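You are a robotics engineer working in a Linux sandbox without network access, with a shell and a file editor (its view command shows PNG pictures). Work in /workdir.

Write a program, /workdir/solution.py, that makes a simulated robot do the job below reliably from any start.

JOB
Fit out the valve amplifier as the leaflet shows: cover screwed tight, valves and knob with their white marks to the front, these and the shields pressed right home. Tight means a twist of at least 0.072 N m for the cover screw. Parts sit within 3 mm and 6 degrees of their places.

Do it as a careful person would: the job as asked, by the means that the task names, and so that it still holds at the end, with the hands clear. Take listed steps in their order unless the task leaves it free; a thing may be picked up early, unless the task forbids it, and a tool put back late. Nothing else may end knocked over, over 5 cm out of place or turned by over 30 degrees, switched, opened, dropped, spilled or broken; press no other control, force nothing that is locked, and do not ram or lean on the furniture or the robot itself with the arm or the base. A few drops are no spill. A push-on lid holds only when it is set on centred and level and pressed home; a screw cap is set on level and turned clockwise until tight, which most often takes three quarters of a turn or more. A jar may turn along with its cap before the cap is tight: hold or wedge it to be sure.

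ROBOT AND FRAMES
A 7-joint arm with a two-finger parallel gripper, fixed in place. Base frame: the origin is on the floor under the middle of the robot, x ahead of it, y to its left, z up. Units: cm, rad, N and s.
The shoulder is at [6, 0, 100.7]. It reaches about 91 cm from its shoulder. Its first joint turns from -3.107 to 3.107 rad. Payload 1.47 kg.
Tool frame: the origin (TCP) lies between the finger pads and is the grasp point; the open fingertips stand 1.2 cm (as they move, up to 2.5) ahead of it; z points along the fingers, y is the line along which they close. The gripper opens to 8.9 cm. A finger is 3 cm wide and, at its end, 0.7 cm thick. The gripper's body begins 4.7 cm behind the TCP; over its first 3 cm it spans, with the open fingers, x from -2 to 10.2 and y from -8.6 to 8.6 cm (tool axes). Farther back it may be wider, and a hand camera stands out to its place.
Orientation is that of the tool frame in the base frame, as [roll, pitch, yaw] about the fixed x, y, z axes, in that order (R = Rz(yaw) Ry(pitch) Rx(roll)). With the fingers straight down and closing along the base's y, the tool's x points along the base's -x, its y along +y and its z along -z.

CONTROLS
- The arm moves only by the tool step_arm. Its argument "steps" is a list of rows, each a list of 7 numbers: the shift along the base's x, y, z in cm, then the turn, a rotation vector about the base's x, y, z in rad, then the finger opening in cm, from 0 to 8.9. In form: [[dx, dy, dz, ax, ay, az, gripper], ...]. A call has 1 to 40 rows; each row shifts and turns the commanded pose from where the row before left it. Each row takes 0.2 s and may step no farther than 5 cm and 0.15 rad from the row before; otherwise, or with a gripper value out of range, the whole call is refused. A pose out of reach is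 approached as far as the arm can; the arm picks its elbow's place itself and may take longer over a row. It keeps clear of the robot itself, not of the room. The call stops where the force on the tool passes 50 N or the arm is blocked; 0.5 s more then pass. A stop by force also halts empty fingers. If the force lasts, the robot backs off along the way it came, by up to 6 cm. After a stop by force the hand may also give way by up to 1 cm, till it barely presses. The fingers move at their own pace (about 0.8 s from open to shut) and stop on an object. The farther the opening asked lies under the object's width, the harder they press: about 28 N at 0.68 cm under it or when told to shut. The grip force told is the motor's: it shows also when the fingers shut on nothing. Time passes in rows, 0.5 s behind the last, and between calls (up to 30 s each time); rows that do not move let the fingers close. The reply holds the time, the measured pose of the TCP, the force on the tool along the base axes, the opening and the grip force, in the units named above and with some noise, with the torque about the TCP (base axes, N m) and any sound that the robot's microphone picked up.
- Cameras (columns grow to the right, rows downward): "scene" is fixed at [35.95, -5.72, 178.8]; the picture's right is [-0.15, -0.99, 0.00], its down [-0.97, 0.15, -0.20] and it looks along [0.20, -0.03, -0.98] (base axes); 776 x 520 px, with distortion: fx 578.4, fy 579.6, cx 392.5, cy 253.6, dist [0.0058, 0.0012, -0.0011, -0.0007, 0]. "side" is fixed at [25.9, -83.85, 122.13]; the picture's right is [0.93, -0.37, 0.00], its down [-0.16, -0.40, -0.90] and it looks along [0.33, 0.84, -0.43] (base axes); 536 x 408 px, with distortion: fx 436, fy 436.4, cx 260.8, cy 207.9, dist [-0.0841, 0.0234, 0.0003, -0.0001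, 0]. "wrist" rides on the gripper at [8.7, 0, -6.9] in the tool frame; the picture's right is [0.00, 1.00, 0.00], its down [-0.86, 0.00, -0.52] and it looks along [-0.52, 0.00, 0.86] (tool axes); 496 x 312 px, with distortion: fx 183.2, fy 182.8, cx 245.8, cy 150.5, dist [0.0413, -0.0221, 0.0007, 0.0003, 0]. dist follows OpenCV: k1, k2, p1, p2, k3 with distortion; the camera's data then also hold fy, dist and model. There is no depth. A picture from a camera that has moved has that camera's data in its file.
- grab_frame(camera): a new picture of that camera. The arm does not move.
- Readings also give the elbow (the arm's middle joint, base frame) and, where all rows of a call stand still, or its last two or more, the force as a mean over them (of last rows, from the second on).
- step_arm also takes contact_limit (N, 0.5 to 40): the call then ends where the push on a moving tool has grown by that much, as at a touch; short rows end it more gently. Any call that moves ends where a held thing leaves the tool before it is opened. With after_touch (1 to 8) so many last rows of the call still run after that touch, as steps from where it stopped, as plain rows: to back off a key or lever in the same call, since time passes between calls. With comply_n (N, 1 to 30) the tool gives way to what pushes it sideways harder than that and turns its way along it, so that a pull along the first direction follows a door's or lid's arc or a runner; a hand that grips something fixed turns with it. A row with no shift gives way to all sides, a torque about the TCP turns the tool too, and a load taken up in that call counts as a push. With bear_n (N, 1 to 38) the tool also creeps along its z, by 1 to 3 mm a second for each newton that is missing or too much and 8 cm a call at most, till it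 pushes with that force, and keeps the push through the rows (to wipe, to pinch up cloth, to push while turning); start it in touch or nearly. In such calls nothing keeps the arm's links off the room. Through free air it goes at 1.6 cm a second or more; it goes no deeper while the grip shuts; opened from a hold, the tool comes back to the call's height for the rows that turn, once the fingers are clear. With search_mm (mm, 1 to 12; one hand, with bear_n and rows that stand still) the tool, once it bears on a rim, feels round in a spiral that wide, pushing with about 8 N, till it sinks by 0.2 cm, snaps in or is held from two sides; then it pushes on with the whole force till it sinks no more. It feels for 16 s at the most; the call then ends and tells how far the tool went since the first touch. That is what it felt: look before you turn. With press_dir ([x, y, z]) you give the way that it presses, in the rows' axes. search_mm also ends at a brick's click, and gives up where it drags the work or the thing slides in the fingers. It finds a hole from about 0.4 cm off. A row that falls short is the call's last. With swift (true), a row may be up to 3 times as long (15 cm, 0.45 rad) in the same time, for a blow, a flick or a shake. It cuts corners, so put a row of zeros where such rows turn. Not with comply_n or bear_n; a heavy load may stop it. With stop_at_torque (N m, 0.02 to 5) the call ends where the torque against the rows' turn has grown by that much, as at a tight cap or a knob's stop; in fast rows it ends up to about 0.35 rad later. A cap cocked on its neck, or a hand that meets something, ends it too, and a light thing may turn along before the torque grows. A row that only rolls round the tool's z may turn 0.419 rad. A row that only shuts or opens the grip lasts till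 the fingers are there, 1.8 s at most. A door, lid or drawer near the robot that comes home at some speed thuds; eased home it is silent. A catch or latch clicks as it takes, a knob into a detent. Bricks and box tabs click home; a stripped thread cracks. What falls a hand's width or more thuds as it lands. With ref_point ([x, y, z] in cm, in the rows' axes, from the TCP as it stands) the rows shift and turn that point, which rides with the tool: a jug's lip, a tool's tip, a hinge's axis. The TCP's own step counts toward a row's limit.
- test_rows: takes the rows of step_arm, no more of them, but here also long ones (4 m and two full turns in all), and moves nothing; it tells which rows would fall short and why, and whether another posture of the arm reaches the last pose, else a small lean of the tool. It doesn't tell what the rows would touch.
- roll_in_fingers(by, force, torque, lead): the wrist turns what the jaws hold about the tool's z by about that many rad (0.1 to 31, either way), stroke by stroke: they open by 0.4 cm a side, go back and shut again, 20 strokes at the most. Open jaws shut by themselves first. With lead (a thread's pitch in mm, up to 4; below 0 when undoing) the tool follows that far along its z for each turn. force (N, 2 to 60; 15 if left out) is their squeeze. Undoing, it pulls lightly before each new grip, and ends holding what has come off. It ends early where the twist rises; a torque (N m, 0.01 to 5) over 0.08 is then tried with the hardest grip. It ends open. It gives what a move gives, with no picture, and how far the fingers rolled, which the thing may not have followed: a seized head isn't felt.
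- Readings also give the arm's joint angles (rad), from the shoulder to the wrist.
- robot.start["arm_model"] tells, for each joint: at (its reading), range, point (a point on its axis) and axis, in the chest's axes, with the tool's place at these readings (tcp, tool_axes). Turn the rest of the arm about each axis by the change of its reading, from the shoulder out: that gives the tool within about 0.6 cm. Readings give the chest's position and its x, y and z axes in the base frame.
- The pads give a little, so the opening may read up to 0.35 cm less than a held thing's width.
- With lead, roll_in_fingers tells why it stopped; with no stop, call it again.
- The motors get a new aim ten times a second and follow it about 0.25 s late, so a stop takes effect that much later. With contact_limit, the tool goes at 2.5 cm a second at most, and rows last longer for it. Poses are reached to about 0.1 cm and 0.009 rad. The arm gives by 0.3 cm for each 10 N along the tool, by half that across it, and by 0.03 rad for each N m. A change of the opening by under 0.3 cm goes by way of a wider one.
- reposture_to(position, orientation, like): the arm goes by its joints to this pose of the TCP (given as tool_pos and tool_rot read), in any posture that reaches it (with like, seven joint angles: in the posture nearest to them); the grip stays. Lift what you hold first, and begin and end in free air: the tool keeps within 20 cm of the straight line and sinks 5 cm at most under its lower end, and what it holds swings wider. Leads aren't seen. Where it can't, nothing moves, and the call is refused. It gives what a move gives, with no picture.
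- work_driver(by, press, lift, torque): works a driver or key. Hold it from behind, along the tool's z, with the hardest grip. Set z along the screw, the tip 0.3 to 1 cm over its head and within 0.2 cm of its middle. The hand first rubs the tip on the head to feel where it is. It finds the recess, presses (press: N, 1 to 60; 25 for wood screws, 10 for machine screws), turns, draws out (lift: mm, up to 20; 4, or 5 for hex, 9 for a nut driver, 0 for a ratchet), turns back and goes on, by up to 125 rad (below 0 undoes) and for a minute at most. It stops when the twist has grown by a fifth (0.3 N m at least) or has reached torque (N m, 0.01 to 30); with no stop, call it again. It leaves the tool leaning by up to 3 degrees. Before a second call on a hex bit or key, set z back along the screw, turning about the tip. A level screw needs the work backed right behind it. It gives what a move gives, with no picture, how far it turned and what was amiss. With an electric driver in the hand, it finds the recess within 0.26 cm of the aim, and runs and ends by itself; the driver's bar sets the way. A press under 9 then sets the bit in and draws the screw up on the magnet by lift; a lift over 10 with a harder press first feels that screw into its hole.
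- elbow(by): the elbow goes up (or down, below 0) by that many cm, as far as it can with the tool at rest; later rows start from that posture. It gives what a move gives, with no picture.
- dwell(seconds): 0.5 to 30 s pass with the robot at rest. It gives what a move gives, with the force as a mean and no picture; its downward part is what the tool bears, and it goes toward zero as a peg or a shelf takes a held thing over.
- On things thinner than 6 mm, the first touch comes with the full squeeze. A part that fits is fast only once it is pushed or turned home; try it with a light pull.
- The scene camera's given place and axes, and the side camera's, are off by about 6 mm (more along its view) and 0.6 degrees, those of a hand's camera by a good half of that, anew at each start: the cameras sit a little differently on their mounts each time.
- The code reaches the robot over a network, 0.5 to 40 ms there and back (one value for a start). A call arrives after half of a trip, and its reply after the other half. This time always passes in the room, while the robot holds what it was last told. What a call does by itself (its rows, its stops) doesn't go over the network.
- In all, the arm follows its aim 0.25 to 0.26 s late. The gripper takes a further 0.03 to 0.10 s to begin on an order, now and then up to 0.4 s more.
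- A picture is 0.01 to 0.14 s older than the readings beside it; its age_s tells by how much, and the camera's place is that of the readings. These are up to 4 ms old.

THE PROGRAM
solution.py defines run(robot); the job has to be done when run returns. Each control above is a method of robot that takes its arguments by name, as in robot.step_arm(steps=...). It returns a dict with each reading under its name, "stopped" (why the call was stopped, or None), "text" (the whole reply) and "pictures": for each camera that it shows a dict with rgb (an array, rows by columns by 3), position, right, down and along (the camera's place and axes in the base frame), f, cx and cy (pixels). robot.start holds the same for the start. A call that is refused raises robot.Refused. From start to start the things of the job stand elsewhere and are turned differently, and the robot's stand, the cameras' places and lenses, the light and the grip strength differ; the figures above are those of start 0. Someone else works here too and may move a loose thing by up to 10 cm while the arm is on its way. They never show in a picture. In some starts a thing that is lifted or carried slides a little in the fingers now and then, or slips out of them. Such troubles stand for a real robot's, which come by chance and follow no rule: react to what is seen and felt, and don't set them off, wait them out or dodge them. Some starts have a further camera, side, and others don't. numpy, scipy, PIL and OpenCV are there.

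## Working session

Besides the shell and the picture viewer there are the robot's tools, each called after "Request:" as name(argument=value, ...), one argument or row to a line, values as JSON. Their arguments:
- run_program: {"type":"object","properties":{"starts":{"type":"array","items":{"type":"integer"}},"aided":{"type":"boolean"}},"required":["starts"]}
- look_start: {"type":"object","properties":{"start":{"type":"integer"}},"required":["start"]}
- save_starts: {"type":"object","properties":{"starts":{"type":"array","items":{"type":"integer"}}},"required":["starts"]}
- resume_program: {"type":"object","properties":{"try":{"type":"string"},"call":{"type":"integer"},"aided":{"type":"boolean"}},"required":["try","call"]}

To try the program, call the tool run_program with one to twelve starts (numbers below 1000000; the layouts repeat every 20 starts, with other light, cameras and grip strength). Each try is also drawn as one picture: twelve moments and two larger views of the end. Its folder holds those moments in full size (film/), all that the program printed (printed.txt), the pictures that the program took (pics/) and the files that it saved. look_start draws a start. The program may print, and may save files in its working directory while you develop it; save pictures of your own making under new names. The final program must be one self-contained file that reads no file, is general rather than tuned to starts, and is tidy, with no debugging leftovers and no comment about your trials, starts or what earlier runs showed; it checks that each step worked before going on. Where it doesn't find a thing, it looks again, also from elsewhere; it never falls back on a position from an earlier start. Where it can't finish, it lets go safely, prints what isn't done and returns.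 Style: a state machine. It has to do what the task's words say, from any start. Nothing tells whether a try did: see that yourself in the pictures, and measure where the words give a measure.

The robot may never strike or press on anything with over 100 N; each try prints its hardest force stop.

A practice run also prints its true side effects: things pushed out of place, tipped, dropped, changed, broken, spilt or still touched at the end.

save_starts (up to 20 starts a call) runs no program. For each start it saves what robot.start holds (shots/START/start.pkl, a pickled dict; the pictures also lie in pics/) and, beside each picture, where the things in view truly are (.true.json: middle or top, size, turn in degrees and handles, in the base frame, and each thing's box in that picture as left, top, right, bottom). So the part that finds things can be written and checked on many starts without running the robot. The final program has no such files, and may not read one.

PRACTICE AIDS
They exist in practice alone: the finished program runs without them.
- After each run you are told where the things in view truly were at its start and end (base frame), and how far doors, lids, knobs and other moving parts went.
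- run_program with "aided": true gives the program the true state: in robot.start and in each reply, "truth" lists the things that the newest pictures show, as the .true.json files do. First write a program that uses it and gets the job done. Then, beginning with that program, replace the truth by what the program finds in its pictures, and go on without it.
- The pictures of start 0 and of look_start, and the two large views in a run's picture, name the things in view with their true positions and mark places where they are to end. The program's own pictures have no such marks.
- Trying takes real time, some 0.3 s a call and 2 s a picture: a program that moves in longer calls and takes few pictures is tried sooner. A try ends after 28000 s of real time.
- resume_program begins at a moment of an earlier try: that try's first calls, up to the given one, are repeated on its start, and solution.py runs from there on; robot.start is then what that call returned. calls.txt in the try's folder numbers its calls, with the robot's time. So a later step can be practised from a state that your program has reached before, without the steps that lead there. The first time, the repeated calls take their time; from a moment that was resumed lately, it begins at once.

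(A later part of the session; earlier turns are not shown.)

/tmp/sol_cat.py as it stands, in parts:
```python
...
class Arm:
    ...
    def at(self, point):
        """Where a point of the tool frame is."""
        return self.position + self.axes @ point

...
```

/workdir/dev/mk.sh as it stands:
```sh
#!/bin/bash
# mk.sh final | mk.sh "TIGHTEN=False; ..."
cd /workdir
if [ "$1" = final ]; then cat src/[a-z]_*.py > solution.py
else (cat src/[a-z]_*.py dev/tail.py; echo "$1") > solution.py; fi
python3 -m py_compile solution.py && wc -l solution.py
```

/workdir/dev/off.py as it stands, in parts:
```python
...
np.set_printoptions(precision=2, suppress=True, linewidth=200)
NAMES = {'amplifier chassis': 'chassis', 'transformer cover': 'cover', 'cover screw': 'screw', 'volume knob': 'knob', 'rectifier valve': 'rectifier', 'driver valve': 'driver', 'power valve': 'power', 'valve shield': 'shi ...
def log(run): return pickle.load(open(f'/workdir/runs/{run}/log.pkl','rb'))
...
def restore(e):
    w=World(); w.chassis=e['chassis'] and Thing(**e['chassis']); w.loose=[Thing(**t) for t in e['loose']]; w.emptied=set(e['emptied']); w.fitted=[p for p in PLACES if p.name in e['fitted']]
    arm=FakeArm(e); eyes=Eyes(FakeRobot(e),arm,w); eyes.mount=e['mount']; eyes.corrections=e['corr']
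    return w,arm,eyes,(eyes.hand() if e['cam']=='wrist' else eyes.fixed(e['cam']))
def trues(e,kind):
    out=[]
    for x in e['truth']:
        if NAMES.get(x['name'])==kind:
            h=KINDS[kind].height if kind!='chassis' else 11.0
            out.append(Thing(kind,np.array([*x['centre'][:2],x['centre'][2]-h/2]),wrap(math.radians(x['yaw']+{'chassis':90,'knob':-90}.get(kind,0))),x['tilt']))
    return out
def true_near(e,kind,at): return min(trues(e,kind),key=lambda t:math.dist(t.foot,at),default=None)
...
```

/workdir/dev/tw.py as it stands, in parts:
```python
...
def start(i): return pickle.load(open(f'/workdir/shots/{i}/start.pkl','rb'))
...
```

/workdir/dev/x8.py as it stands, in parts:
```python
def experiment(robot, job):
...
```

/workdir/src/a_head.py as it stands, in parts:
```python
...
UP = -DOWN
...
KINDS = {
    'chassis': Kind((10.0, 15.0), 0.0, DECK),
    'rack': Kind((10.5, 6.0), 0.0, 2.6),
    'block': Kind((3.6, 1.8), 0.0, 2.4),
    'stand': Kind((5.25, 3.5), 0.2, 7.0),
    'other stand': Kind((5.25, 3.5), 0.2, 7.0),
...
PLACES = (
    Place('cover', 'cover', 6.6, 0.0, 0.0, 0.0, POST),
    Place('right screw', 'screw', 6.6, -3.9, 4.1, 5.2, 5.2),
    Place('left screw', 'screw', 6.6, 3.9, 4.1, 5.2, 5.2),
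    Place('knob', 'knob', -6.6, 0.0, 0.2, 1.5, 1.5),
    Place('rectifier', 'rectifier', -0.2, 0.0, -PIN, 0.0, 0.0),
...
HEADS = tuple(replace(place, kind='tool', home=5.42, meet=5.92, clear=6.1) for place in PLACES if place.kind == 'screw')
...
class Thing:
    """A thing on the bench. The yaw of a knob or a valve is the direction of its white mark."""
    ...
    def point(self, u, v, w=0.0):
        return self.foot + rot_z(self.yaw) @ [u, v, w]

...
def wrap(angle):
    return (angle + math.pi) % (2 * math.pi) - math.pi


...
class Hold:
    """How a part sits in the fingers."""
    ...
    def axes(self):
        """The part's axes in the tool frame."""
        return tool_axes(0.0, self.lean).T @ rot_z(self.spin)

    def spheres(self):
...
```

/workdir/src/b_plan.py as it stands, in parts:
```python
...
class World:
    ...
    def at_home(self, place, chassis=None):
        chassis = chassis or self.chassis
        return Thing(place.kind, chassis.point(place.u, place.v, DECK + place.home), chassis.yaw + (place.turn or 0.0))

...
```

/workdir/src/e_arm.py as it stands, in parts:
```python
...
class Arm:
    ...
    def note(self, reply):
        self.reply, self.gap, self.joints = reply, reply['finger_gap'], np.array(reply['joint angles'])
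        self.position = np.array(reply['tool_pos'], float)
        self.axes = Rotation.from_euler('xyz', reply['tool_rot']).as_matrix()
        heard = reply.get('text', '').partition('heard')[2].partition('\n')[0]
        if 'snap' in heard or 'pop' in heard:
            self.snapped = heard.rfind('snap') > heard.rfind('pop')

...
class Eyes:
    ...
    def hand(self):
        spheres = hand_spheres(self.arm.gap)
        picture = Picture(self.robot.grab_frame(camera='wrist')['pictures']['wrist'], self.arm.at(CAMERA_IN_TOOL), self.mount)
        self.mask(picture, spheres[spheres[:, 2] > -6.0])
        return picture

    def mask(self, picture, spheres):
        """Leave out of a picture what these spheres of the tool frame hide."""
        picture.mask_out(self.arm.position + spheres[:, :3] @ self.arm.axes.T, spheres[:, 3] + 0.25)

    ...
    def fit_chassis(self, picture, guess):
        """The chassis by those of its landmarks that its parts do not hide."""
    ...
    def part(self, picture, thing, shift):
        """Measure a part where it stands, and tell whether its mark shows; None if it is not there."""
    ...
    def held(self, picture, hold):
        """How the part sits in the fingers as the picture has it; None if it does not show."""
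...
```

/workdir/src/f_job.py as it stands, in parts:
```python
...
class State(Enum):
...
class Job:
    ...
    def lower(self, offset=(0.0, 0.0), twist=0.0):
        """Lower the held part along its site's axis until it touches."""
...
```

```bash
cd /workdir; cat > dev/tail.py <<'EOF'


# ---- development wrapper
import pickle, time, traceback
np.set_printoptions(precision=2, suppress=True, linewidth=220)
NAMES = {'amplifier chassis': 'chassis', 'transformer cover': 'cover', 'cover screw': 'screw', 'volume knob': 'knob', 'rectifier valve': 'rectifier', 'driver valve': 'driver', 'power valve': 'power', 'valve shield': 'shield', 'valve rack': 'rack', 'cover screw block': 'block', 'blue screwdriver block': 'stand', 'electric cross screwdriver': 'tool'}
PLAIN = ('t', 'tool_pos', 'tool_rot', 'force', 'mean force', 'moment', 'finger_gap', 'gripper_force', 'joint angles', 'elbow', 'chest position', 'chest axes', "joints allow a turn about the tool's z of")
class Spy:
    def __init__(s, robot):
        s.r, s.start, s.Refused, s.log, s.job, s.state, s.truth, s.n = robot, robot.start, robot.Refused, [], None, '', [], 0
    def __getattr__(s, name):
        def call(**kw):
            d = getattr(s.r, name)(**kw); s.n += 1; j = s.job
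            if name == 'grab_frame':
                s.truth = d.get('truth', [])
                s.log.append(dict(n=s.n, state=s.state, step=(j.action, j.place.name) if j.steps else None, nsteps=len(j.steps), cam=kw['camera'], pic=d['pictures'][kw['camera']], truth=s.truth,
                                  reply={k: v for k, v in j.arm.reply.items() if k not in ('pictures', 'truth', 'arm_model')}, mount=j.eyes.mount.copy(), holding=j.holding, yaw=j.yaw, opening=j.arm.opening, snapped=j.arm.snapped,
                                  hold=j.hold and vars(j.hold).copy(), part=j.part and vars(j.part).copy(), chassis=j.world.chassis and vars(j.world.chassis).copy(), bias=j.bias and [vars(b).copy() for b in j.bias], visited=list(j.world.visited),
                                  loose=[vars(t).copy() for t in j.world.loose], emptied=set(j.world.emptied), fitted=[p.name for p in j.world.fitted], corr=dict(j.eyes.corrections)))
            else:
                extra = [l for l in d['text'].split('\n') if l.split(':')[0] not in PLAIN and 'so far' not in l]
                feel = s.state in ('feel_in', 'press_in', 'press_top', 'drive', 'put_back', 'set_down', 'turn_knob') and j.steps and ('contact_limit' in kw or 'bear_n' in kw or 'mean force' in d and len(kw['steps']) == 3)
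                if feel:
                    print(f"      #{s.n} foot", np.array(d['tool_pos']) + Rotation.from_euler('xyz', d['tool_rot']).apply(j.hold.foot) - j.site, 'bear' if 'bear_n' in kw else 'line' if 'contact_limit' in kw else 'nudge', d.get('mean force', d['force']), f"Mz={d['moment'][2]} gap={d['finger_gap']}", [e[:40] for e in extra] or '')
                elif extra or VERBOSE:
                    print(f"      #{s.n} {name} { {k: v for k, v in kw.items() if k not in ('steps', 'press_dir', 'like', 'position', 'orientation')} } t={d['t']} p={d['tool_pos']} F={d.get('mean force', d['force'])} gap={d['finger_gap']} gf={d['gripper_force']}", [e[:90] for e in extra])
            return d
        return call
    def true(s, kind, near):
        best = None
        for x in s.truth:
            if NAMES.get(x['name']) == kind:
                h = {'chassis': 11.0, 'tool': 30.6}.get(kind, KINDS[kind].height)
                t = Thing(kind, np.array([*x['centre'][:2], x['centre'][2] - h / 2]), wrap(math.radians(x['yaw'] + {'chassis': 90, 'knob': -90}.get(kind, 0))), x['tilt'])
                if best is None or math.dist(t.foot, near) < math.dist(best.foot, near): best = t
        return best
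    def cmp(s, tag, t):
        g = s.true(t.kind, t.foot)
        e = wrap(t.yaw - g.yaw) if g else 0
        if t.kind in ('cover', 'block', 'stand'): e = wrap(2 * e) / 2
        if t.kind == 'tool': e = wrap(4 * e) / 4
        if t.kind in ('screw', 'shield'): e = 0
        print(f'   {tag} {t.kind} {t.foot} s={t.score:.2f}', f'err {t.foot - g.foot} yaw {math.degrees(e):.1f} tilt {g.score}' if g else 'no truth')
class DevJob(Job):
    pass
def traced(name):
    def state(self):
        spy = self.robot; spy.state = name; t0 = time.process_time()
        if name != 'next': print(f"#{spy.n} t={self.arm.reply['t']} {name} {self.place.name if self.steps else ''}")
        place = self.place if self.steps else None
        out = getattr(Job, name)(self)
        if name == 'calibrate': print('   mount', np.round(self.eyes.mount, 3).tolist()); spy.cmp('', self.world.chassis)
        if name in ('survey', 'calibrate', 'sweep'): print('   ', [(t.kind, np.round(t.foot[:2], 1).tolist(), round(t.score, 2)) for t in self.world.loose])
        if name in ('locate', 'approach'): spy.cmp('', self.part)
        if name in ('locate', 'grasp', 'carry'): print(f'   hold {self.hold.foot} lean {math.degrees(self.hold.lean):.1f} spin {math.degrees(self.hold.spin):.1f}')
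        if name == 'carry':
            A = self.arm.axes @ self.hold.axes(); h = {'tool': 30.6}.get(self.hold.kind, KINDS[self.hold.kind].height) / 2
            spy.cmp('in hand', Thing(self.hold.kind, self.arm.at(self.hold.foot) + h * (A[:, 2] - UP), math.atan2(A[1, 0], A[0, 0])))
            spy.cmp('fit', self.eyes.fit_chassis(self.picture, self.world.chassis))
        if name == 'check':
            if PEEK and spy.log[-1]['state'] != 'check': self.eyes.hand()
            if spy.log[-1]['state'] == 'check': spy.cmp('RESULT', self.world.at_home(place))
            if place.kind == 'screw': spy.cmp('RESULT', self.world.at_home(PLACES[0]))
        return out
    return state
for _s in State:
    if _s is not State.DONE: setattr(DevJob, _s.name.lower(), traced(_s.name.lower()))
VERBOSE = False; ONLY = None; RESUME = None; FIRST = 'NEXT'; PEEK = True; experiment = None
def make_job(robot):
    spy = Spy(robot)
    if not RESUME:
        spy.job = job = DevJob(spy); return spy, job
    import base64, zlib
    st, e = pickle.loads(zlib.decompress(base64.b64decode(RESUME)))
    spy.start = st; spy.job = job = DevJob(spy); spy.n = e['n']
    job.arm.note(robot.start if 'tool_pos' in robot.start else robot.dwell(seconds=0.5)); job.arm.opening = e['opening']; job.arm.snapped = e['snapped']
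    w = job.world; w.chassis = Thing(**e['chassis']); w.loose = [Thing(**t) for t in e['loose']]; w.emptied = e['emptied']; w.visited = e['visited']
    w.fitted = [p for p in PLACES if p.name in e['fitted']]; job.eyes.mount = e['mount']; job.eyes.corrections = e['corr']; job.calibrated = True
    job.holding = e['holding']; job.hold = e['hold'] and Hold(**e['hold']); job.part = e['part'] and Thing(**e['part']); job.yaw = e.get('yaw', 0.0)
    job.bias = e['bias'] and [Hold(**b) for b in e['bias']]
    job.steps = job.steps[[(a, p.name) for a, p in job.steps].index(e['step']):]
    return spy, job
def run(robot):
    import sys
    out = sys.stdout; sys.stdout = open('trace.txt', 'w')
    spy, job = make_job(robot)
    job.steps = [s for s in job.steps if ONLY is None or s[1].kind in ONLY]
    try:
        if experiment: experiment(spy, job)
        else: job.run(State[FIRST]) if RESUME else job.run()
    except Exception: traceback.print_exc(file=sys.stdout)
    sys.stdout.close(); sys.stdout = out
    lines = open('trace.txt').read().splitlines()
    for l in [l for l in lines if l and l[0] not in ' #'][-(40 if experiment else 6):]: print(l[:200 if experiment else 120])
    pickle.dump(dict(log=spy.log, start={k: v for k, v in spy.start.items()}), open('log.pkl', 'wb'))
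EOF
sed -i "s/'blue screwdriver block': 'tool stand', 'electric cross screwdriver': 'electric'/'blue screwdriver block': 'stand', 'electric cross screwdriver': 'tool'/; s/h=KINDS\[kind\].height if kind!='chassis' else 11.0/h={'chassis':11.0,'tool':30.6}.get(kind,KINDS[kind].height)/; s/w.loose=\[Thing(\*\*t) for t in e\['loose'\]\];/w.loose=[Thing(**t) for t in e['loose'] if t['kind'] in KINDS]; w.visited=e.get('visited',[]);/" dev/off.py
cat > dev/t_carry.py <<'EOF'
exec(open('dev/off.py').read())
for run in sys.argv[1:]:
    D=log(run)
    for e in D['log']:
        if e['state']=='carry':
            w,arm,eyes,P=restore(e); h=Hold(**e['hold']); s=eyes.held(P,h)
            eyes.mask(P,(s or h).spheres()); c=eyes.fit_chassis(P,w.chassis); t=true_near(e,'chassis',w.chassis.foot)
            pl=[p for p in PLACES+HEADS if p.name==e['step'][1]][0]
            print(run,e['n'],e['step'][1][:14].ljust(14),'held',None if s is None else (s.foot-h.foot, round(math.degrees(s.lean-h.lean),1), round(math.degrees(s.spin-h.spin),1)),'chassis',round(c.score,2),(c.point(pl.u,pl.v)-w.chassis.point(pl.u,pl.v))[:2],round(math.degrees(c.yaw-w.chassis.yaw),1))
        if e['state']=='check' and e['step'][1] in ('cover','knob','right screw','left screw'):
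            w,arm,eyes,P=restore(e); pl=[p for p in PLACES if p.name==e['step'][1]][0]; home=w.at_home(pl)
            seen,whole=eyes.part(P,home,0.5); t=true_near(e,pl.kind,home.foot)
            print(run,e['n'],'   check',pl.name,whole,seen and (round(seen.score,2),seen.foot-home.foot,round(math.degrees(wrap(seen.yaw-home.yaw)),1)),'true',t and (t.foot-home.foot,round(math.degrees(wrap(t.yaw-home.yaw)),1)))
EOF
python3 dev/t_carry.py 025_start0 025_start3 025_start5 2>&1 | cut -c1-190
```

```text
025_start0 19 cover          held (array([ 0.01, -0.  , -0.05]), -0.2, 0.0) chassis 0.75 [-0.04  0.12] -0.0
025_start0 38    check cover True (0.86, array([-0.01, -0.01,  0.  ]), -0.4) true (array([ 0.03, -0.1 ,  0.08]), 0.5)
025_start0 50 right screw    held None chassis 0.75 [-0.    0.09] -0.2
025_start0 58    check right screw True (0.71, array([ 0.39, -0.02,  0.  ]), 0.0) true (array([0.06, 0.1 , 0.08]), -81.5)
025_start0 69 left screw     held None chassis 0.74 [-0.03  0.08] -0.1
025_start0 79    check left screw True (0.68, array([0.05, 0.18, 0.  ]), 0.0) true (array([-0.01,  0.1 ,  0.08]), -50.5)
025_start0 127 knob           held (array([ 0. ,  0. , -0.1]), -0.0, 0.5) chassis 0.83 [ 0.03 -0.04] -0.0
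025_start0 134    check knob True (0.73, array([ 0.12, -0.06,  0.  ]), 3.7) true (array([ 0.03, -0.02,  0.08]), 4.5)
025_start3 20 cover          held (array([-0.  ,  0.  , -0.01]), -0.2, 0.0) chassis 0.77 [-0.06  0.1 ] -0.1
025_start3 43    check cover True (0.84, array([0.01, 0.14, 0.  ]), -0.8) true (array([ 0.01,  0.13, -0.04]), -0.3)
025_start3 55 right screw    held None chassis 0.7 [-0.01  0.04] -0.2
025_start3 67    check right screw True (0.63, array([0.15, 0.12, 0.  ]), 0.0) true (array([ 0.05,  0.13, -0.04]), 111.7)
025_start3 77 left screw     held None chassis 0.72 [-0.07  0.03] -0.3
025_start3 85    check left screw True (0.67, array([0.14, 0.09, 0.  ]), 0.0) true (array([-0.04,  0.13, -0.04]), 120.7)
025_start5 19 cover          held (array([-0.06,  0.  , -0.02]), 0.3, 0.0) chassis 0.73 [-0.07  0.01] -0.0
025_start5 27    check cover True (0.86, array([-0.06, -0.03,  0.  ]), -0.3) true (array([ 0.01,  0.01, -0.05]), 0.1)
025_start5 39 right screw    held None chassis 0.73 [-0.01 -0.04] -0.1
025_start5 50    check right screw True (0.67, array([0.2 , 0.02, 0.  ]), 0.0) true (array([ 0.02,  0.01, -0.05]), 89.1)
025_start5 61 left screw     held None chassis 0.74 [-0.03 -0.02] 0.0
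025_start5 70    check left screw True (0.67, array([0.05, 0.13, 0.  ]), 0.0) true (array([ 0.  ,  0.01, -0.05]), -165.9)
025_start5 128 knob           held (array([-0.  , -0.  , -0.06]), 0.0, 0.0) chassis 0.79 [ 0.   -0.03] 0.0
025_start5 138 knob           held (array([-0., -0.,  0.]), -0.0, 8.5) chassis 0.78 [-0.02 -0.03] 0.0
025_start5 148 knob           held (array([ 0.  , -0.  ,  0.69]), 0.0, -7.0) chassis 0.74 [-0.01 -0.02] -0.0
```

```bash
cd /workdir; dev/mk.sh "VERBOSE=False"
```

```text
1869 solution.py
```

Request:
run_program(
  starts=[0,3,11,13],
  aided=true,
)

```text
start 0: the program ran to its end; ended at 142 s after 90 calls; force stops 0; side effects: none; picture: runs/033_start0/film.png
truly, at the start (base frame, cm): amplifier chassis middle [53.8, -8.0, 78.5], turned -90.0 degrees; transformer cover middle [52.6, -36.4, 75.6], turned -88.0 degrees; cover screw middle [62.6, -36.9, 75.6], turned 164.0 degrees; cover screw middle [61.6, -40.3, 75.6], turned 164.0 degrees; volume knob middle [52.9, -27.6, 73.9], turned -50.0 degrees; rectifier valve middle [65.8, 16.9, 79.5], turned -141.0 degrees; driver valve middle [53.3, 23.3, 78.6], turned 159.0 degrees; driver valve middle [57.8, 16.3, 78.6], turned -126.0 degrees; power valve middle [61.3, 23.8, 80.4], turned 144.0 degrees; power valve middle [69.3, 24.3, 80.4], turned -161.0 degrees; valve shield middle [44.2, -31.2, 77.1], turned 180.0 degrees; valve shield middle [45.7, -41.5, 77.1], turned 179.0 degrees; cross screwdriver middle [45.0, 36.0, 74.5], turned -90.0 degrees; electric cross screwdriver middle [62.7, 38.5, 88.9], turned -90.0 degrees; woofer screw middle [52.3, 33.1, 75.6], turned 180.0 degrees; woofer screw middle [52.3, 36.7, 75.6], turned 180.0 degrees
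truly, at the end (base frame, cm): amplifier chassis middle [53.8, -8.0, 78.5], turned -90.0 degrees; transformer cover middle [52.6, -39.3, 75.6], turned -89.0 degrees; cover screw middle [62.6, -36.9, 75.6], turned 164.0 degrees; cover screw middle [61.6, -40.3, 75.6], turned 164.0 degrees; volume knob middle [52.9, -27.6, 73.9], turned -50.0 degrees; rectifier valve middle [65.8, 16.9, 79.5], turned -141.0 degrees; driver valve middle [53.3, 23.3, 78.6], turned 159.0 degrees; driver valve middle [57.8, 16.3, 78.6], turned -126.0 degrees; power valve middle [61.3, 23.8, 80.4], turned 144.0 degrees; power valve middle [69.3, 24.3, 80.4], turned -161.0 degrees; valve shield middle [44.2, -31.2, 77.1], turned 180.0 degrees; valve shield middle [45.7, -41.5, 77.1], turned 179.0 degrees
truly, parts that move: way bar (green end pushed in: it drives in; red: o slides from -5 (shut) to 5 (open) mm: 5 at the start, 5 to 5 on the way, 5 at the end; electric cross screwdriver shaft turns from 0 (shut) to 360 (open) degrees: -0 at the start, -0 to -0 on the way, -0 at the end
set_down: the cover does not come down on the deck
set_down: the cover does not come down on the deck
set_down: the cover does not come down on the deck
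set_down: the cover does not come down on the deck
set_down: the cover does not come down on the deck
Not done: fit the cover, fit the right screw, fit the left screw, tighten the right screw, tighten the left screw, put b

start 3: the program ran to its end; ended at 1476 s after 882 calls; force stops 0; side effects: none; picture: runs/033_start3/film.png
truly, at the start (base frame, cm): amplifier chassis middle [53.8, -3.0, 78.5], turned -90.0 degrees; transformer cover middle [53.9, -26.8, 75.6], turned -83.0 degrees; cover screw middle [62.2, -30.3, 75.6], turned -143.0 degrees; cover screw middle [64.4, -33.2, 75.6], turned -143.0 degrees; volume knob middle [65.4, -23.4, 73.9], turned -55.0 degrees; rectifier valve middle [69.3, 20.9, 79.5], turned -128.0 degrees; driver valve middle [55.7, 24.4, 78.6], turned 172.0 degrees; driver valve middle [61.6, 18.6, 78.6], turned -113.0 degrees; power valve middle [63.4, 26.7, 80.4], turned 157.0 degrees; power valve middle [71.0, 29.0, 80.4], turned -148.0 degrees; valve shield middle [43.3, -25.2, 77.1], turned -178.0 degrees; valve shield middle [47.5, -37.1, 77.1], turned -165.0 degrees; electric cross screwdriver middle [73.3, -24.4, 88.9], turned -102.0 degrees; way bar (green end pushed in: it drives in; red: o middle [72.9, -24.3, 83.8], slid to 0.5 (shut -0.5, open 0.5); electric cross screwdriver shaft middle [73.4, -24.4, 78.5], turned to -0.0 degrees (shut 0.0, open 360.0); cover screw block middle [63.3, -31.8, 74.2], turned -53.0 degrees
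truly, at the end (base frame, cm): amplifier chassis middle [53.8, -3.0, 78.5], turned -90.0 degrees; transformer cover middle [60.4, -3.1, 81.4], turned -91.0 degrees; cover screw middle [60.4, 0.9, 83.4], turned 46.0 degrees; cover screw middle [60.4, -6.9, 83.4], turned 65.0 degrees; volume knob middle [47.2, -3.0, 79.9], turned -90.0 degrees; rectifier valve middle [53.6, -3.0, 82.9], turned 180.0 degrees; driver valve middle [47.8, 3.8, 81.8], turned 180.0 degrees; driver valve middle [47.8, -9.8, 81.8], turned 180.0 degrees; power valve middle [53.3, -14.9, 83.7], turned 180.0 degrees; power valve middle [53.5, 8.7, 83.8], turned 180.0 degrees; valve shield middle [47.8, 3.8, 83.0], turned -11.0 degrees; valve shield middle [47.8, -9.8, 82.9], turned 0.0 degrees; cross screwdriver middle [45.0, 41.0, 74.5], turned -90.0 degrees; woofer screw middle [52.3, 38.1, 75.6], turned 180.0 degrees; woofer screw middle [52.3, 41.7, 75.6], turned 180.0 degrees; electric cross screwdriver middle [62.7, 43.5, 88.9], turned -90.0 degrees
truly, parts that move: way bar (green end pushed in: it drives in; red: o slides from -5 (shut) to 5 (open) mm: 5 at the start, 5 to 5 on the way, 5 at the end; electric cross screwdriver shaft turns from 0 (shut) to 360 (open) degrees: -0 at the start, -59901.9 to -0 on the way, -0 at the end
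drive: the right screw does not get tight
drive: the right screw does not get tight
drive: the right screw does not get tight
press_in: the right driver valve does not go in
The amplifier is fitted out.

start 11: the program ran to its end; ended at 2259 s after 1785 calls; force stops 0; side effects: none; picture: runs/033_start11/film.png
truly, at the start (base frame, cm): amplifier chassis middle [60.4, 1.2, 78.5], turned 90.0 degrees; transformer cover middle [58.5, -21.6, 75.6], turned -95.0 degrees; volume knob middle [67.0, -18.3, 73.9], turned 5.0 degrees; rectifier valve middle [75.2, 22.9, 79.5], turned -137.0 degrees; driver valve middle [62.3, 28.3, 78.6], turned 163.0 degrees; driver valve middle [67.3, 21.8, 78.6], turned -122.0 degrees; power valve middle [70.2, 29.5, 80.4], turned 148.0 degrees; power valve middle [78.1, 30.7, 80.4], turned -157.0 degrees; valve shield middle [49.0, -19.3, 77.1], turned 163.0 degrees; valve shield middle [48.8, -28.3, 77.1], turned 168.0 degrees
truly, at the end (base frame, cm): amplifier chassis middle [60.4, 1.2, 78.5], turned 90.0 degrees; transformer cover middle [53.8, 1.3, 81.4], turned 88.0 degrees; volume knob middle [67.0, 1.2, 79.9], turned 91.0 degrees; rectifier valve middle [60.6, 1.2, 82.8], turned 0.0 degrees; driver valve middle [66.4, 8.0, 81.8], turned 0.0 degrees; driver valve middle [66.4, -5.6, 81.9], turned 0.0 degrees; power valve middle [60.9, 13.0, 83.7], turned 0.0 degrees; power valve middle [67.7, -9.8, 80.9], turned -65.0 degrees; valve shield middle [66.4, -5.6, 82.9], turned -56.0 degrees; valve shield middle [66.4, 8.0, 82.9], turned 113.0 degrees; foil bag middle [-1.4, -38.9, 75.3], turned -153.0 degrees
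truly, parts that move: way bar (green end pushed in: it drives in; red: o slides from -5 (shut) to 5 (open) mm: 5 at the start, 5 to 5 on the way, 5 at the end; electric cross screwdriver shaft turns from 0 (shut) to 360 (open) degrees: -0 at the start, -32230.8 to -0 on the way, -32230.8 at the end
put_back: there is no clear way
put_back: there is no clear way
put_back: there is no clear way
put_back: there is no clear way
put_back: there is no clear way
Not done: fit the left power valve

start 13: the program ran to its end; ended at 1305 s after 513 calls; force stops 0; side effects: none; picture: runs/033_start13/film.png
truly, at the start (base frame, cm): amplifier chassis middle [32.4, -29.6, 78.5], turned -135.0 degrees; transformer cover middle [14.2, -51.5, 75.6], turned -132.0 degrees; cover screw middle [19.4, -57.1, 75.6], turned 143.0 degrees; cover screw middle [17.2, -60.0, 75.6], turned 143.0 degrees; volume knob middle [25.9, -50.6, 73.9], turned -27.0 degrees; rectifier valve middle [49.7, -18.7, 79.5], turned 170.0 degrees; driver valve middle [46.2, -5.2, 78.6], turned 110.0 degrees; driver valve middle [44.0, -13.1, 78.6], turned -175.0 degrees; power valve middle [51.9, -10.8, 80.4], turned 95.0 degrees; power valve middle [57.6, -16.4, 80.4], turned 150.0 degrees; valve shield middle [12.8, -36.6, 77.1], turned 139.0 degrees; valve shield middle [6.8, -44.3, 77.1], turned 123.0 degrees; electric cross screwdriver middle [27.0, -64.2, 88.9], turned -130.0 degrees; cross screwdriver middle [37.1, -49.4, 74.5], turned -123.0 degrees; way bar (green end pushed in: it drives in; red: o middle [26.6, -63.9, 83.8], slid to 0.5 (shut -0.5, open 0.5); electric cross screwdriver shaft middle [27.1, -64.3, 78.5], turned to -0.0 degrees (shut 0.0, open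 360.0)
truly, at the end (base frame, cm): amplifier chassis middle [32.4, -29.6, 78.5], turned -135.0 degrees; transformer cover middle [37.0, -34.3, 81.4], turned -137.0 degrees; cover screw middle [39.8, -31.5, 83.9], turned 44.0 degrees; cover screw middle [34.3, -37.0, 83.9], turned 32.0 degrees; volume knob middle [25.9, -50.6, 73.9], turned -27.0 degrees; rectifier valve middle [49.7, -18.7, 79.5], turned 170.0 degrees; driver valve middle [46.2, -5.2, 78.6], turned 110.0 degrees; driver valve middle [44.0, -13.1, 78.6], turned -175.0 degrees; power valve middle [51.9, -10.8, 80.4], turned 95.0 degrees; power valve middle [57.6, -16.4, 80.4], turned 150.0 degrees; valve shield middle [12.8, -36.6, 77.1], turned 139.0 degrees; valve shield middle [6.8, -44.3, 77.1], turned 123.0 degrees; electric cross screwdriver shaft middle [14.3, -48.3, 77.5], turned to -113602.5 degrees (shut 0.0, open 360.0); way bar (green end pushed in: it drives in; red: o middle [16.9, -53.0, 78.0], slid to 0.5 (shut -0.5, open 0.5); electric cross screwdriver middle [19.2, -57.4, 77.5], turned -152.0 degrees; cover screw block middle [18.2, -58.6, 74.2], turned -127.0 degrees
truly, parts that move: way bar (green end pushed in: it drives in; red: o slides from -5 (shut) to 5 (open) mm: 5 at the start, 5 to 5 on the way, 5 at the end; electric cross screwdriver shaft turns from 0 (shut) to 360 (open) degrees: -0 at the start, -113602 to -0 on the way, -113602 at the end
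put_back: the right screw does not go back
put_back: the stand is not in sight
put_back: the stand is not in sight
put_back: the right screw does not go back
put_back: the stand is not in sight
Not done: tighten the right screw, tighten the left screw, put back the screwdriver, fit the knob, fit the rectifier, fi
```

```bash
cd /workdir; head -60 runs/033_start0/trace.txt | cut -c1-220
```

```text
#0 t=0.0 survey cover
    [('stand', [71.6, -35.5], 0.58), ('other stand', [61.6, 38.6], 0.65), ('rack', [60.3, 20.5], np.float64(0.67)), ('cover', [51.8, -35.8], 0.79), ('shield', [43.5, -30.6], 0.74), ('shield', [45.1, -40.9], 0.7), ('block
#2 t=1.9 calibrate cover
   mount [0.215, 0.202, -0.179, 0.002, 0.002, 0.005]
    chassis [53.81 -8.04 72.94] s=1.00 err [ 0.01 -0.04 -0.06] yaw -0.5 tilt 0
    [('stand', [72.2, -36.5], 0.58), ('other stand', [63.1, 38.4], 0.64), ('rack', [61.6, 20.2], np.float64(0.67)), ('cover', [52.3, -36.4], 0.79), ('shield', [44.0, -31.2], 0.75), ('shield', [45.4, -41.4], 0.7), ('block
#8 t=20.5 sweep cover
    [('stand', [72.2, -36.5], 0.58), ('other stand', [63.1, 38.4], 0.64), ('rack', [61.6, 20.2], np.float64(0.67)), ('cover', [52.3, -36.4], 0.79), ('shield', [44.0, -31.2], 0.75), ('shield', [45.4, -41.4], 0.7), ('block
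#8 t=20.5 locate cover
    cover [ 52.48 -36.52  72.94] s=0.78 err [-0.12 -0.12 -0.06] yaw -0.6 tilt 0
   hold [0.  0.  4.2] lean 0.0 spin -180.0
#10 t=34.2 approach cover
    cover [ 52.57 -36.42  72.94] s=0.85 err [-0.03 -0.02 -0.06] yaw -0.5 tilt 0
#12 t=37.9 grasp cover
   hold [-0.01 -0.    4.2 ] lean 0.0 spin -180.0
#17 t=45.0 carry cover
   hold [0.04 0.   4.18] lean 0.4 spin -180.0
   in hand cover [60.28 -8.15 85.85] s=0.00 err [ 0.08  2.85 -0.05] yaw 0.7 tilt 0
   fit chassis [53.78 -7.98 72.94] s=0.69 err [-0.02  0.02 -0.06] yaw -0.6 tilt 0
#19 t=49.2 set_down cover
      #20 foot [ 0.01 -0.08  5.61] line [-0.3, -0.4, -0.8] Mz=-0.03 gap=5.6 
      #22 foot [0.05 0.22 4.63] line [-0.2, 0.3, -0.3] Mz=-0.02 gap=5.6 ['stopped in row 4: the force on the tool ']
set_down: the cover does not come down on the deck
#22 t=53.7 recover cover
#25 t=57.1 carry cover
   hold [ 0.01 -0.    4.38] lean -1.5 spin -180.0
   in hand cover [60.47 -7.99 85.63] s=0.00 err [ 0.07  3.01 -0.27] yaw 0.3 tilt 2
   fit chassis [53.75 -7.96 72.94] s=0.69 err [-0.05  0.04 -0.06] yaw -0.6 tilt 0
#27 t=58.9 set_down cover
      #28 foot [ 0.02 -0.01  5.38] line [-1.0, -0.6, -0.9] Mz=0.01 gap=5.6 
      #29 foot [-0.06 -0.06  4.35] line [0.4, -0.7, 1.1] Mz=0.0 gap=5.6 ['stopped in row 4: the force on the tool ']
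set_down: the cover does not come down on the deck
#29 t=62.4 recover cover
#32 t=66.0 carry cover
   hold [0.19 0.   4.14] lean -0.4 spin -180.0
   in hand cover [60.33 -8.07 85.82] s=0.00 err [0.03 2.73 0.02] yaw 0.2 tilt 1
   fit chassis [53.7  -7.98 72.94] s=0.69 err [-0.1   0.02 -0.06] yaw -0.7 tilt 0
#34 t=67.8 set_down cover
      #35 foot [0.1  0.05 5.4 ] line [0.4, -0.4, -1.0] Mz=0.01 gap=5.6 
      #37 foot [-0.03  0.05  4.62] line [-0.1, -1.4, -1.0] Mz=0.03 gap=5.6 ['stopped in row 4: the force on the tool ']
set_down: the cover does not come down on the deck
#37 t=72.3 recover cover
#40 t=75.7 carry cover
   hold [-0.13  0.    4.11] lean 1.9 spin -180.0
   in hand cover [60.45 -7.81 85.93] s=0.00 err [0.05 2.99 0.03] yaw 0.3 tilt 0
   fit chassis [53.71 -7.93 72.94] s=0.67 err [-0.09  0.07 -0.06] yaw -0.5 tilt 0
#42 t=77.5 set_down cover
      #43 foot [ 0.07 -0.03  5.59] line [-0.9, 0.1, -1.0] Mz=-0.02 gap=5.6 
      #46 foot [0.04 0.12 4.74] line [0.1, -0.7, 0.6] Mz=0.0 gap=5.6 ['stopped in row 4: the force on the tool ']
set_down: the cover does not come down on the deck
#46 t=82.8 recover cover
#49 t=86.2 carry cover
   hold [-0.01  0.    4.2 ] lean 0.6 spin -180.0
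   in hand cover [60.27 -8.3  85.61] s=0.00 err [ 0.07  2.9  -0.19] yaw 0.5 tilt 2
   fit chassis [53.78 -7.96 72.94] s=0.72 err [-0.02  0.04 -0.06] yaw -0.5 tilt 0
#51 t=88.1 set_down cover
      #52 foot [0.2  0.2  5.52] line [-0.1, 0.4, -1.5] Mz=0.01 gap=5.6 
      #54 foot [0.05 0.03 4.61] line [0.3, -0.8, 0.6] Mz=-0.01 gap=5.6 ['stopped in row 4: the force on the tool ']
set_down: the cover does not come down on the deck
#54 t=92.4 recover cover
```

```bash
cd /workdir; awk '/locate right screw/{n++} n>=2' runs/033_start3/trace.txt | head -60 | cut -c1-200
```

```text
#83 t=151.2 locate right screw
    tool [ 73.24 -24.38  73.66] s=0.82 err [-0.06  0.02  0.06] yaw -0.2 tilt 0
   hold [-4.76  0.   17.77] lean 15.0 spin -90.0
#85 t=154.3 approach right screw
    tool [ 73.2  -24.37  73.66] s=0.81 err [-0.1   0.03  0.06] yaw -0.0 tilt 0
#87 t=156.4 grasp right screw
   hold [-4.67 -0.   17.78] lean 15.0 spin -90.0
#93 t=166.8 carry right screw
   hold [-3.71  0.   18.37] lean 11.2 spin -90.0
   in hand tool [60.41 -7.22 86.88] s=0.00 err [ 0.01 -0.02 -0.32] yaw -0.1 tilt 3
   fit chassis [53.87 -2.94 73.06] s=0.48 err [0.07 0.06 0.06] yaw -1.0 tilt 0
#97 t=170.7 drive right screw
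      #98 foot [-0.04 -0.05  6.31] line [0.7, 0.6, -3.1] Mz=0.03 gap=4.2 
      #101 foot [0.02 0.02 4.92] line [0.2, -0.7, -4.0] Mz=-0.02 gap=4.2 
      #102 foot [ 0.27 -0.06  4.83] bear [0.4, 0.9, 5.2] Mz=0.01 gap=4.2 
      #103 foot [-0.01  0.14  5.64] line [1.0, 0.2, -3.1] Mz=0.0 gap=4.2 
      #107 foot [0.26 0.09 4.9 ] line [-0.7, 0.0, -3.2] Mz=0.02 gap=4.2 
      #108 foot [0.39 0.19 4.82] bear [-0.6, 0.7, 2.9] Mz=0.0 gap=4.2 
      #109 foot [-0.27 -0.18  5.8 ] line [-1.0, -0.3, -3.1] Mz=0.0 gap=4.2 
      #112 foot [-0.19 -0.14  4.82] line [0.0, -0.1, -2.8] Mz=0.03 gap=4.2 
      #113 foot [ 0.01 -0.11  4.79] bear [-0.3, 0.1, 5.2] Mz=0.0 gap=4.2 
      #114 foot [-0.35  0.23  5.76] line [-0.6, 0.1, -2.8] Mz=0.04 gap=4.2 
      #117 foot [-0.05  0.22  4.83] line [-0.3, 0.3, -2.7] Mz=-0.02 gap=4.2 
      #118 foot [0.22 0.17 4.82] bear [-0.2, 0.6, 5.5] Mz=0.02 gap=4.2 
      #119 foot [-0.23 -0.04  5.61] line [-1.1, 0.8, -2.5] Mz=0.0 gap=4.2 
      #126 foot [ 0.1  -0.12  4.86] line [0.1, 0.2, -3.7] Mz=-0.02 gap=4.2 
      #127 foot [ 0.37 -0.14  4.83] bear [0.6, 0.6, 5.2] Mz=0.0 gap=4.2 
      #128 foot [0.14 0.23 5.73] line [-0.1, 0.4, -3.4] Mz=-0.01 gap=4.2 
      #133 foot [ 0.22 -0.02  4.95] line [-0.6, -0.2, -2.5] Mz=0.0 gap=4.2 
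      #134 foot [0.35 0.05 4.8 ] bear [-0.7, 0.1, 3.6] Mz=0.02 gap=4.2 
      #135 foot [0.39 0.07 4.8 ] bear [-0.3, 1.6, 3.6] Mz=0.02 gap=4.2 
      #136 foot [-0.63 -0.32  5.8 ] line [0.0, -0.2, -3.0] Mz=0.01 gap=4.2 
      #138 foot [-0.22  0.    5.11] line [0.2, 0.2, -2.4] Mz=-0.03 gap=4.2 ['stopped in row 13: the force on the tool']
      #139 foot [0.05 0.19 5.12] bear [0.5, 0.9, 3.7] Mz=0.04 gap=4.2 
drive: the right screw does not get tight
#139 t=286.0 recover right screw
#142 t=289.9 carry right screw
   hold [-2.85  0.   18.88] lean 8.6 spin -90.0
   in hand tool [60.33 -7.27 87.  ] s=0.00 err [ 0.23  0.03 -0.4 ] yaw -0.3 tilt 5
   fit chassis [53.9  -2.97 73.06] s=0.47 err [0.1  0.03 0.06] yaw -0.9 tilt 0
#144 t=291.6 drive right screw
      #145 foot [-0.04  0.12  6.37] line [0.3, 0.0, -3.8] Mz=-0.01 gap=4.2 
      #147 foot [0.07 0.12 4.75] line [-0.7, 0.4, -2.8] Mz=-0.01 gap=4.2 
      #148 foot [0.05 0.08 4.7 ] bear [0.1, 0.8, 4.7] Mz=0.03 gap=4.2 
      #149 foot [ 0.09 -0.08  5.78] line [0.4, 0.3, -3.6] Mz=-0.01 gap=4.2 
      #153 foot [0.2  0.02 4.79] line [-0.5, 0.8, -3.5] Mz=0.0 gap=4.2 
      #154 foot [ 0.41 -0.01  4.67] bear [0.1, -0.2, 6.3] Mz=0.04 gap=4.2 
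      #155 foot [0.35 0.05 4.69] bear [-0.1, 1.1, 6.4] Mz=-0.01 gap=4.2 
      #156 foot [-0.43 -0.11  5.66] line [0.4, -0.3, -4.0] Mz=0.02 gap=4.2 
      #159 foot [-0.19 -0.06  4.93] line [0.7, -0.9, -2.7] Mz=-0.01 gap=4.2 
      #160 foot [0.12 0.02 4.68] bear [0.1, 0.1, 4.9] Mz=0.01 gap=4.2 
      #161 foot [0.15 0.06 4.69] bear [-1.1, 0.4, 4.5] Mz=0.03 gap=4.2 
      #162 foot [-0.29  0.09  5.83] line [-0.1, -0.3, -3.3] Mz=0.0 gap=4.2 
      #165 foot [0.07 0.11 4.89] line [0.6, -1.0, -3.8] Mz=-0.02 gap=4.2 
      #166 foot [0.   0.1  4.68] bear [1.2, 0.4, 4.6] Mz=0.01 gap=4.2 
      #167 foot [0.15 0.11 4.69] bear [-0.3, 0.3, 3.9] Mz=0.05 gap=4.2 
      #168 foot [-0.15 -0.23  5.78] line [0.7, 0.8, -3.3] Mz=-0.05 gap=4.2 
      #171 foot [ 0.13 -0.23  4.85] line [-0.7, 0.0, -4.0] Mz=-0.03 gap=4.2 
      #172 foot [ 0.33 -0.15  4.7 ] bear [-0.6, 1.0, 4.3] Mz=0.0 gap=4.2 
      #173 foot [ 0.24 -0.2   4.7 ] bear [0.0, 0.6, 5.2] Mz=0.02 gap=4.2 
```

```bash
cd /workdir; cat dev/v_pics.py; python3 - <<'EOF'
exec(open('dev/off.py').read())
D=log('033_start0')
for e in D['log'][:10]:
    c=[x for x in e['truth'] if x['name']=='transformer cover']
    print(e['n'],e['state'],e['reply']['t'],e['reply']['tool_pos'],[(x['centre'],x['yaw'],x['tilt']) for x in c])
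EOF
sed -n 1,25p runs/033_start0/calls.txt | cut -c1-200; python3 dev/v_pics.py 033_start0 10 12 19
```

```text
# v_pics.py RUN n n n ... : montage of logged pictures
exec(open('dev/off.py').read())
D=log(sys.argv[1]); ims=[]
for n in map(int,sys.argv[2:]):
    e=min(D['log'],key=lambda e:abs(e['n']-n)); im=np.asarray(e['pic']['rgb']).copy(); im=cv2.resize(im,(620,390)); im=(255*(im/255.)**0.75).astype(np.uint8)
    cv2.putText(im,f"{e['n']} {e['state']}",(5,15),0,0.5,(255,255,0),1); ims.append(im)
while len(ims)%2: ims.append(0*ims[0])
save('pics',np.vstack([np.hstack(ims[i:i+2]) for i in range(0,len(ims),2)]))
2 survey 1.9 [28.33, 19.98, 103.85] [([52.6, -36.4, 75.6], -88.0, 0)]
4 calibrate 13.2 [51.77, -5.93, 93.83] [([52.6, -36.4, 75.6], -88.0, 0)]
6 calibrate 16.9 [46.31, -7.05, 94.35] [([52.6, -36.4, 75.6], -88.0, 0)]
8 calibrate 20.5 [52.55, -4.21, 91.48] [([52.6, -36.4, 75.6], -88.0, 0)]
10 locate 34.2 [50.12, -37.48, 93.01] [([52.6, -36.4, 75.6], -88.0, 0)]
12 approach 37.9 [52.65, -36.45, 84.22] [([52.6, -36.4, 75.6], -88.0, 0)]
19 carry 49.2 [60.28, -8.09, 90.03] [([60.2, -11.0, 88.5], -91.0, 0)]
25 recover 57.1 [60.37, -7.98, 95.21] [([60.3, -10.9, 93.7], -91.0, 0)]
27 carry 58.9 [60.47, -8.0, 90.02] [([60.4, -11.0, 88.5], -91.0, 2)]
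32 recover 66.0 [60.5, -8.38, 95.4] [([60.5, -11.3, 93.8], -91.0, 1)]
1 1.9 s step_arm
2 1.9 s grab_frame
3 13.2 s step_arm
4 13.2 s grab_frame
5 16.9 s step_arm
6 16.9 s grab_frame
7 20.5 s step_arm
8 20.5 s grab_frame
9 34.2 s step_arm
10 34.2 s grab_frame
11 37.9 s step_arm
12 37.9 s grab_frame
13 38.7 s step_arm
14 42.2 s step_arm
15 43.0 s step_arm
16 44.1 s step_arm
17 45.0 s step_arm
18 49.2 s step_arm
19 49.2 s grab_frame
20 51.6 s step_arm
21 52.3 s step_arm
22 53.7 s step_arm
23 55.8 s step_arm
24 57.1 s step_arm
25 57.1 s grab_frame
```

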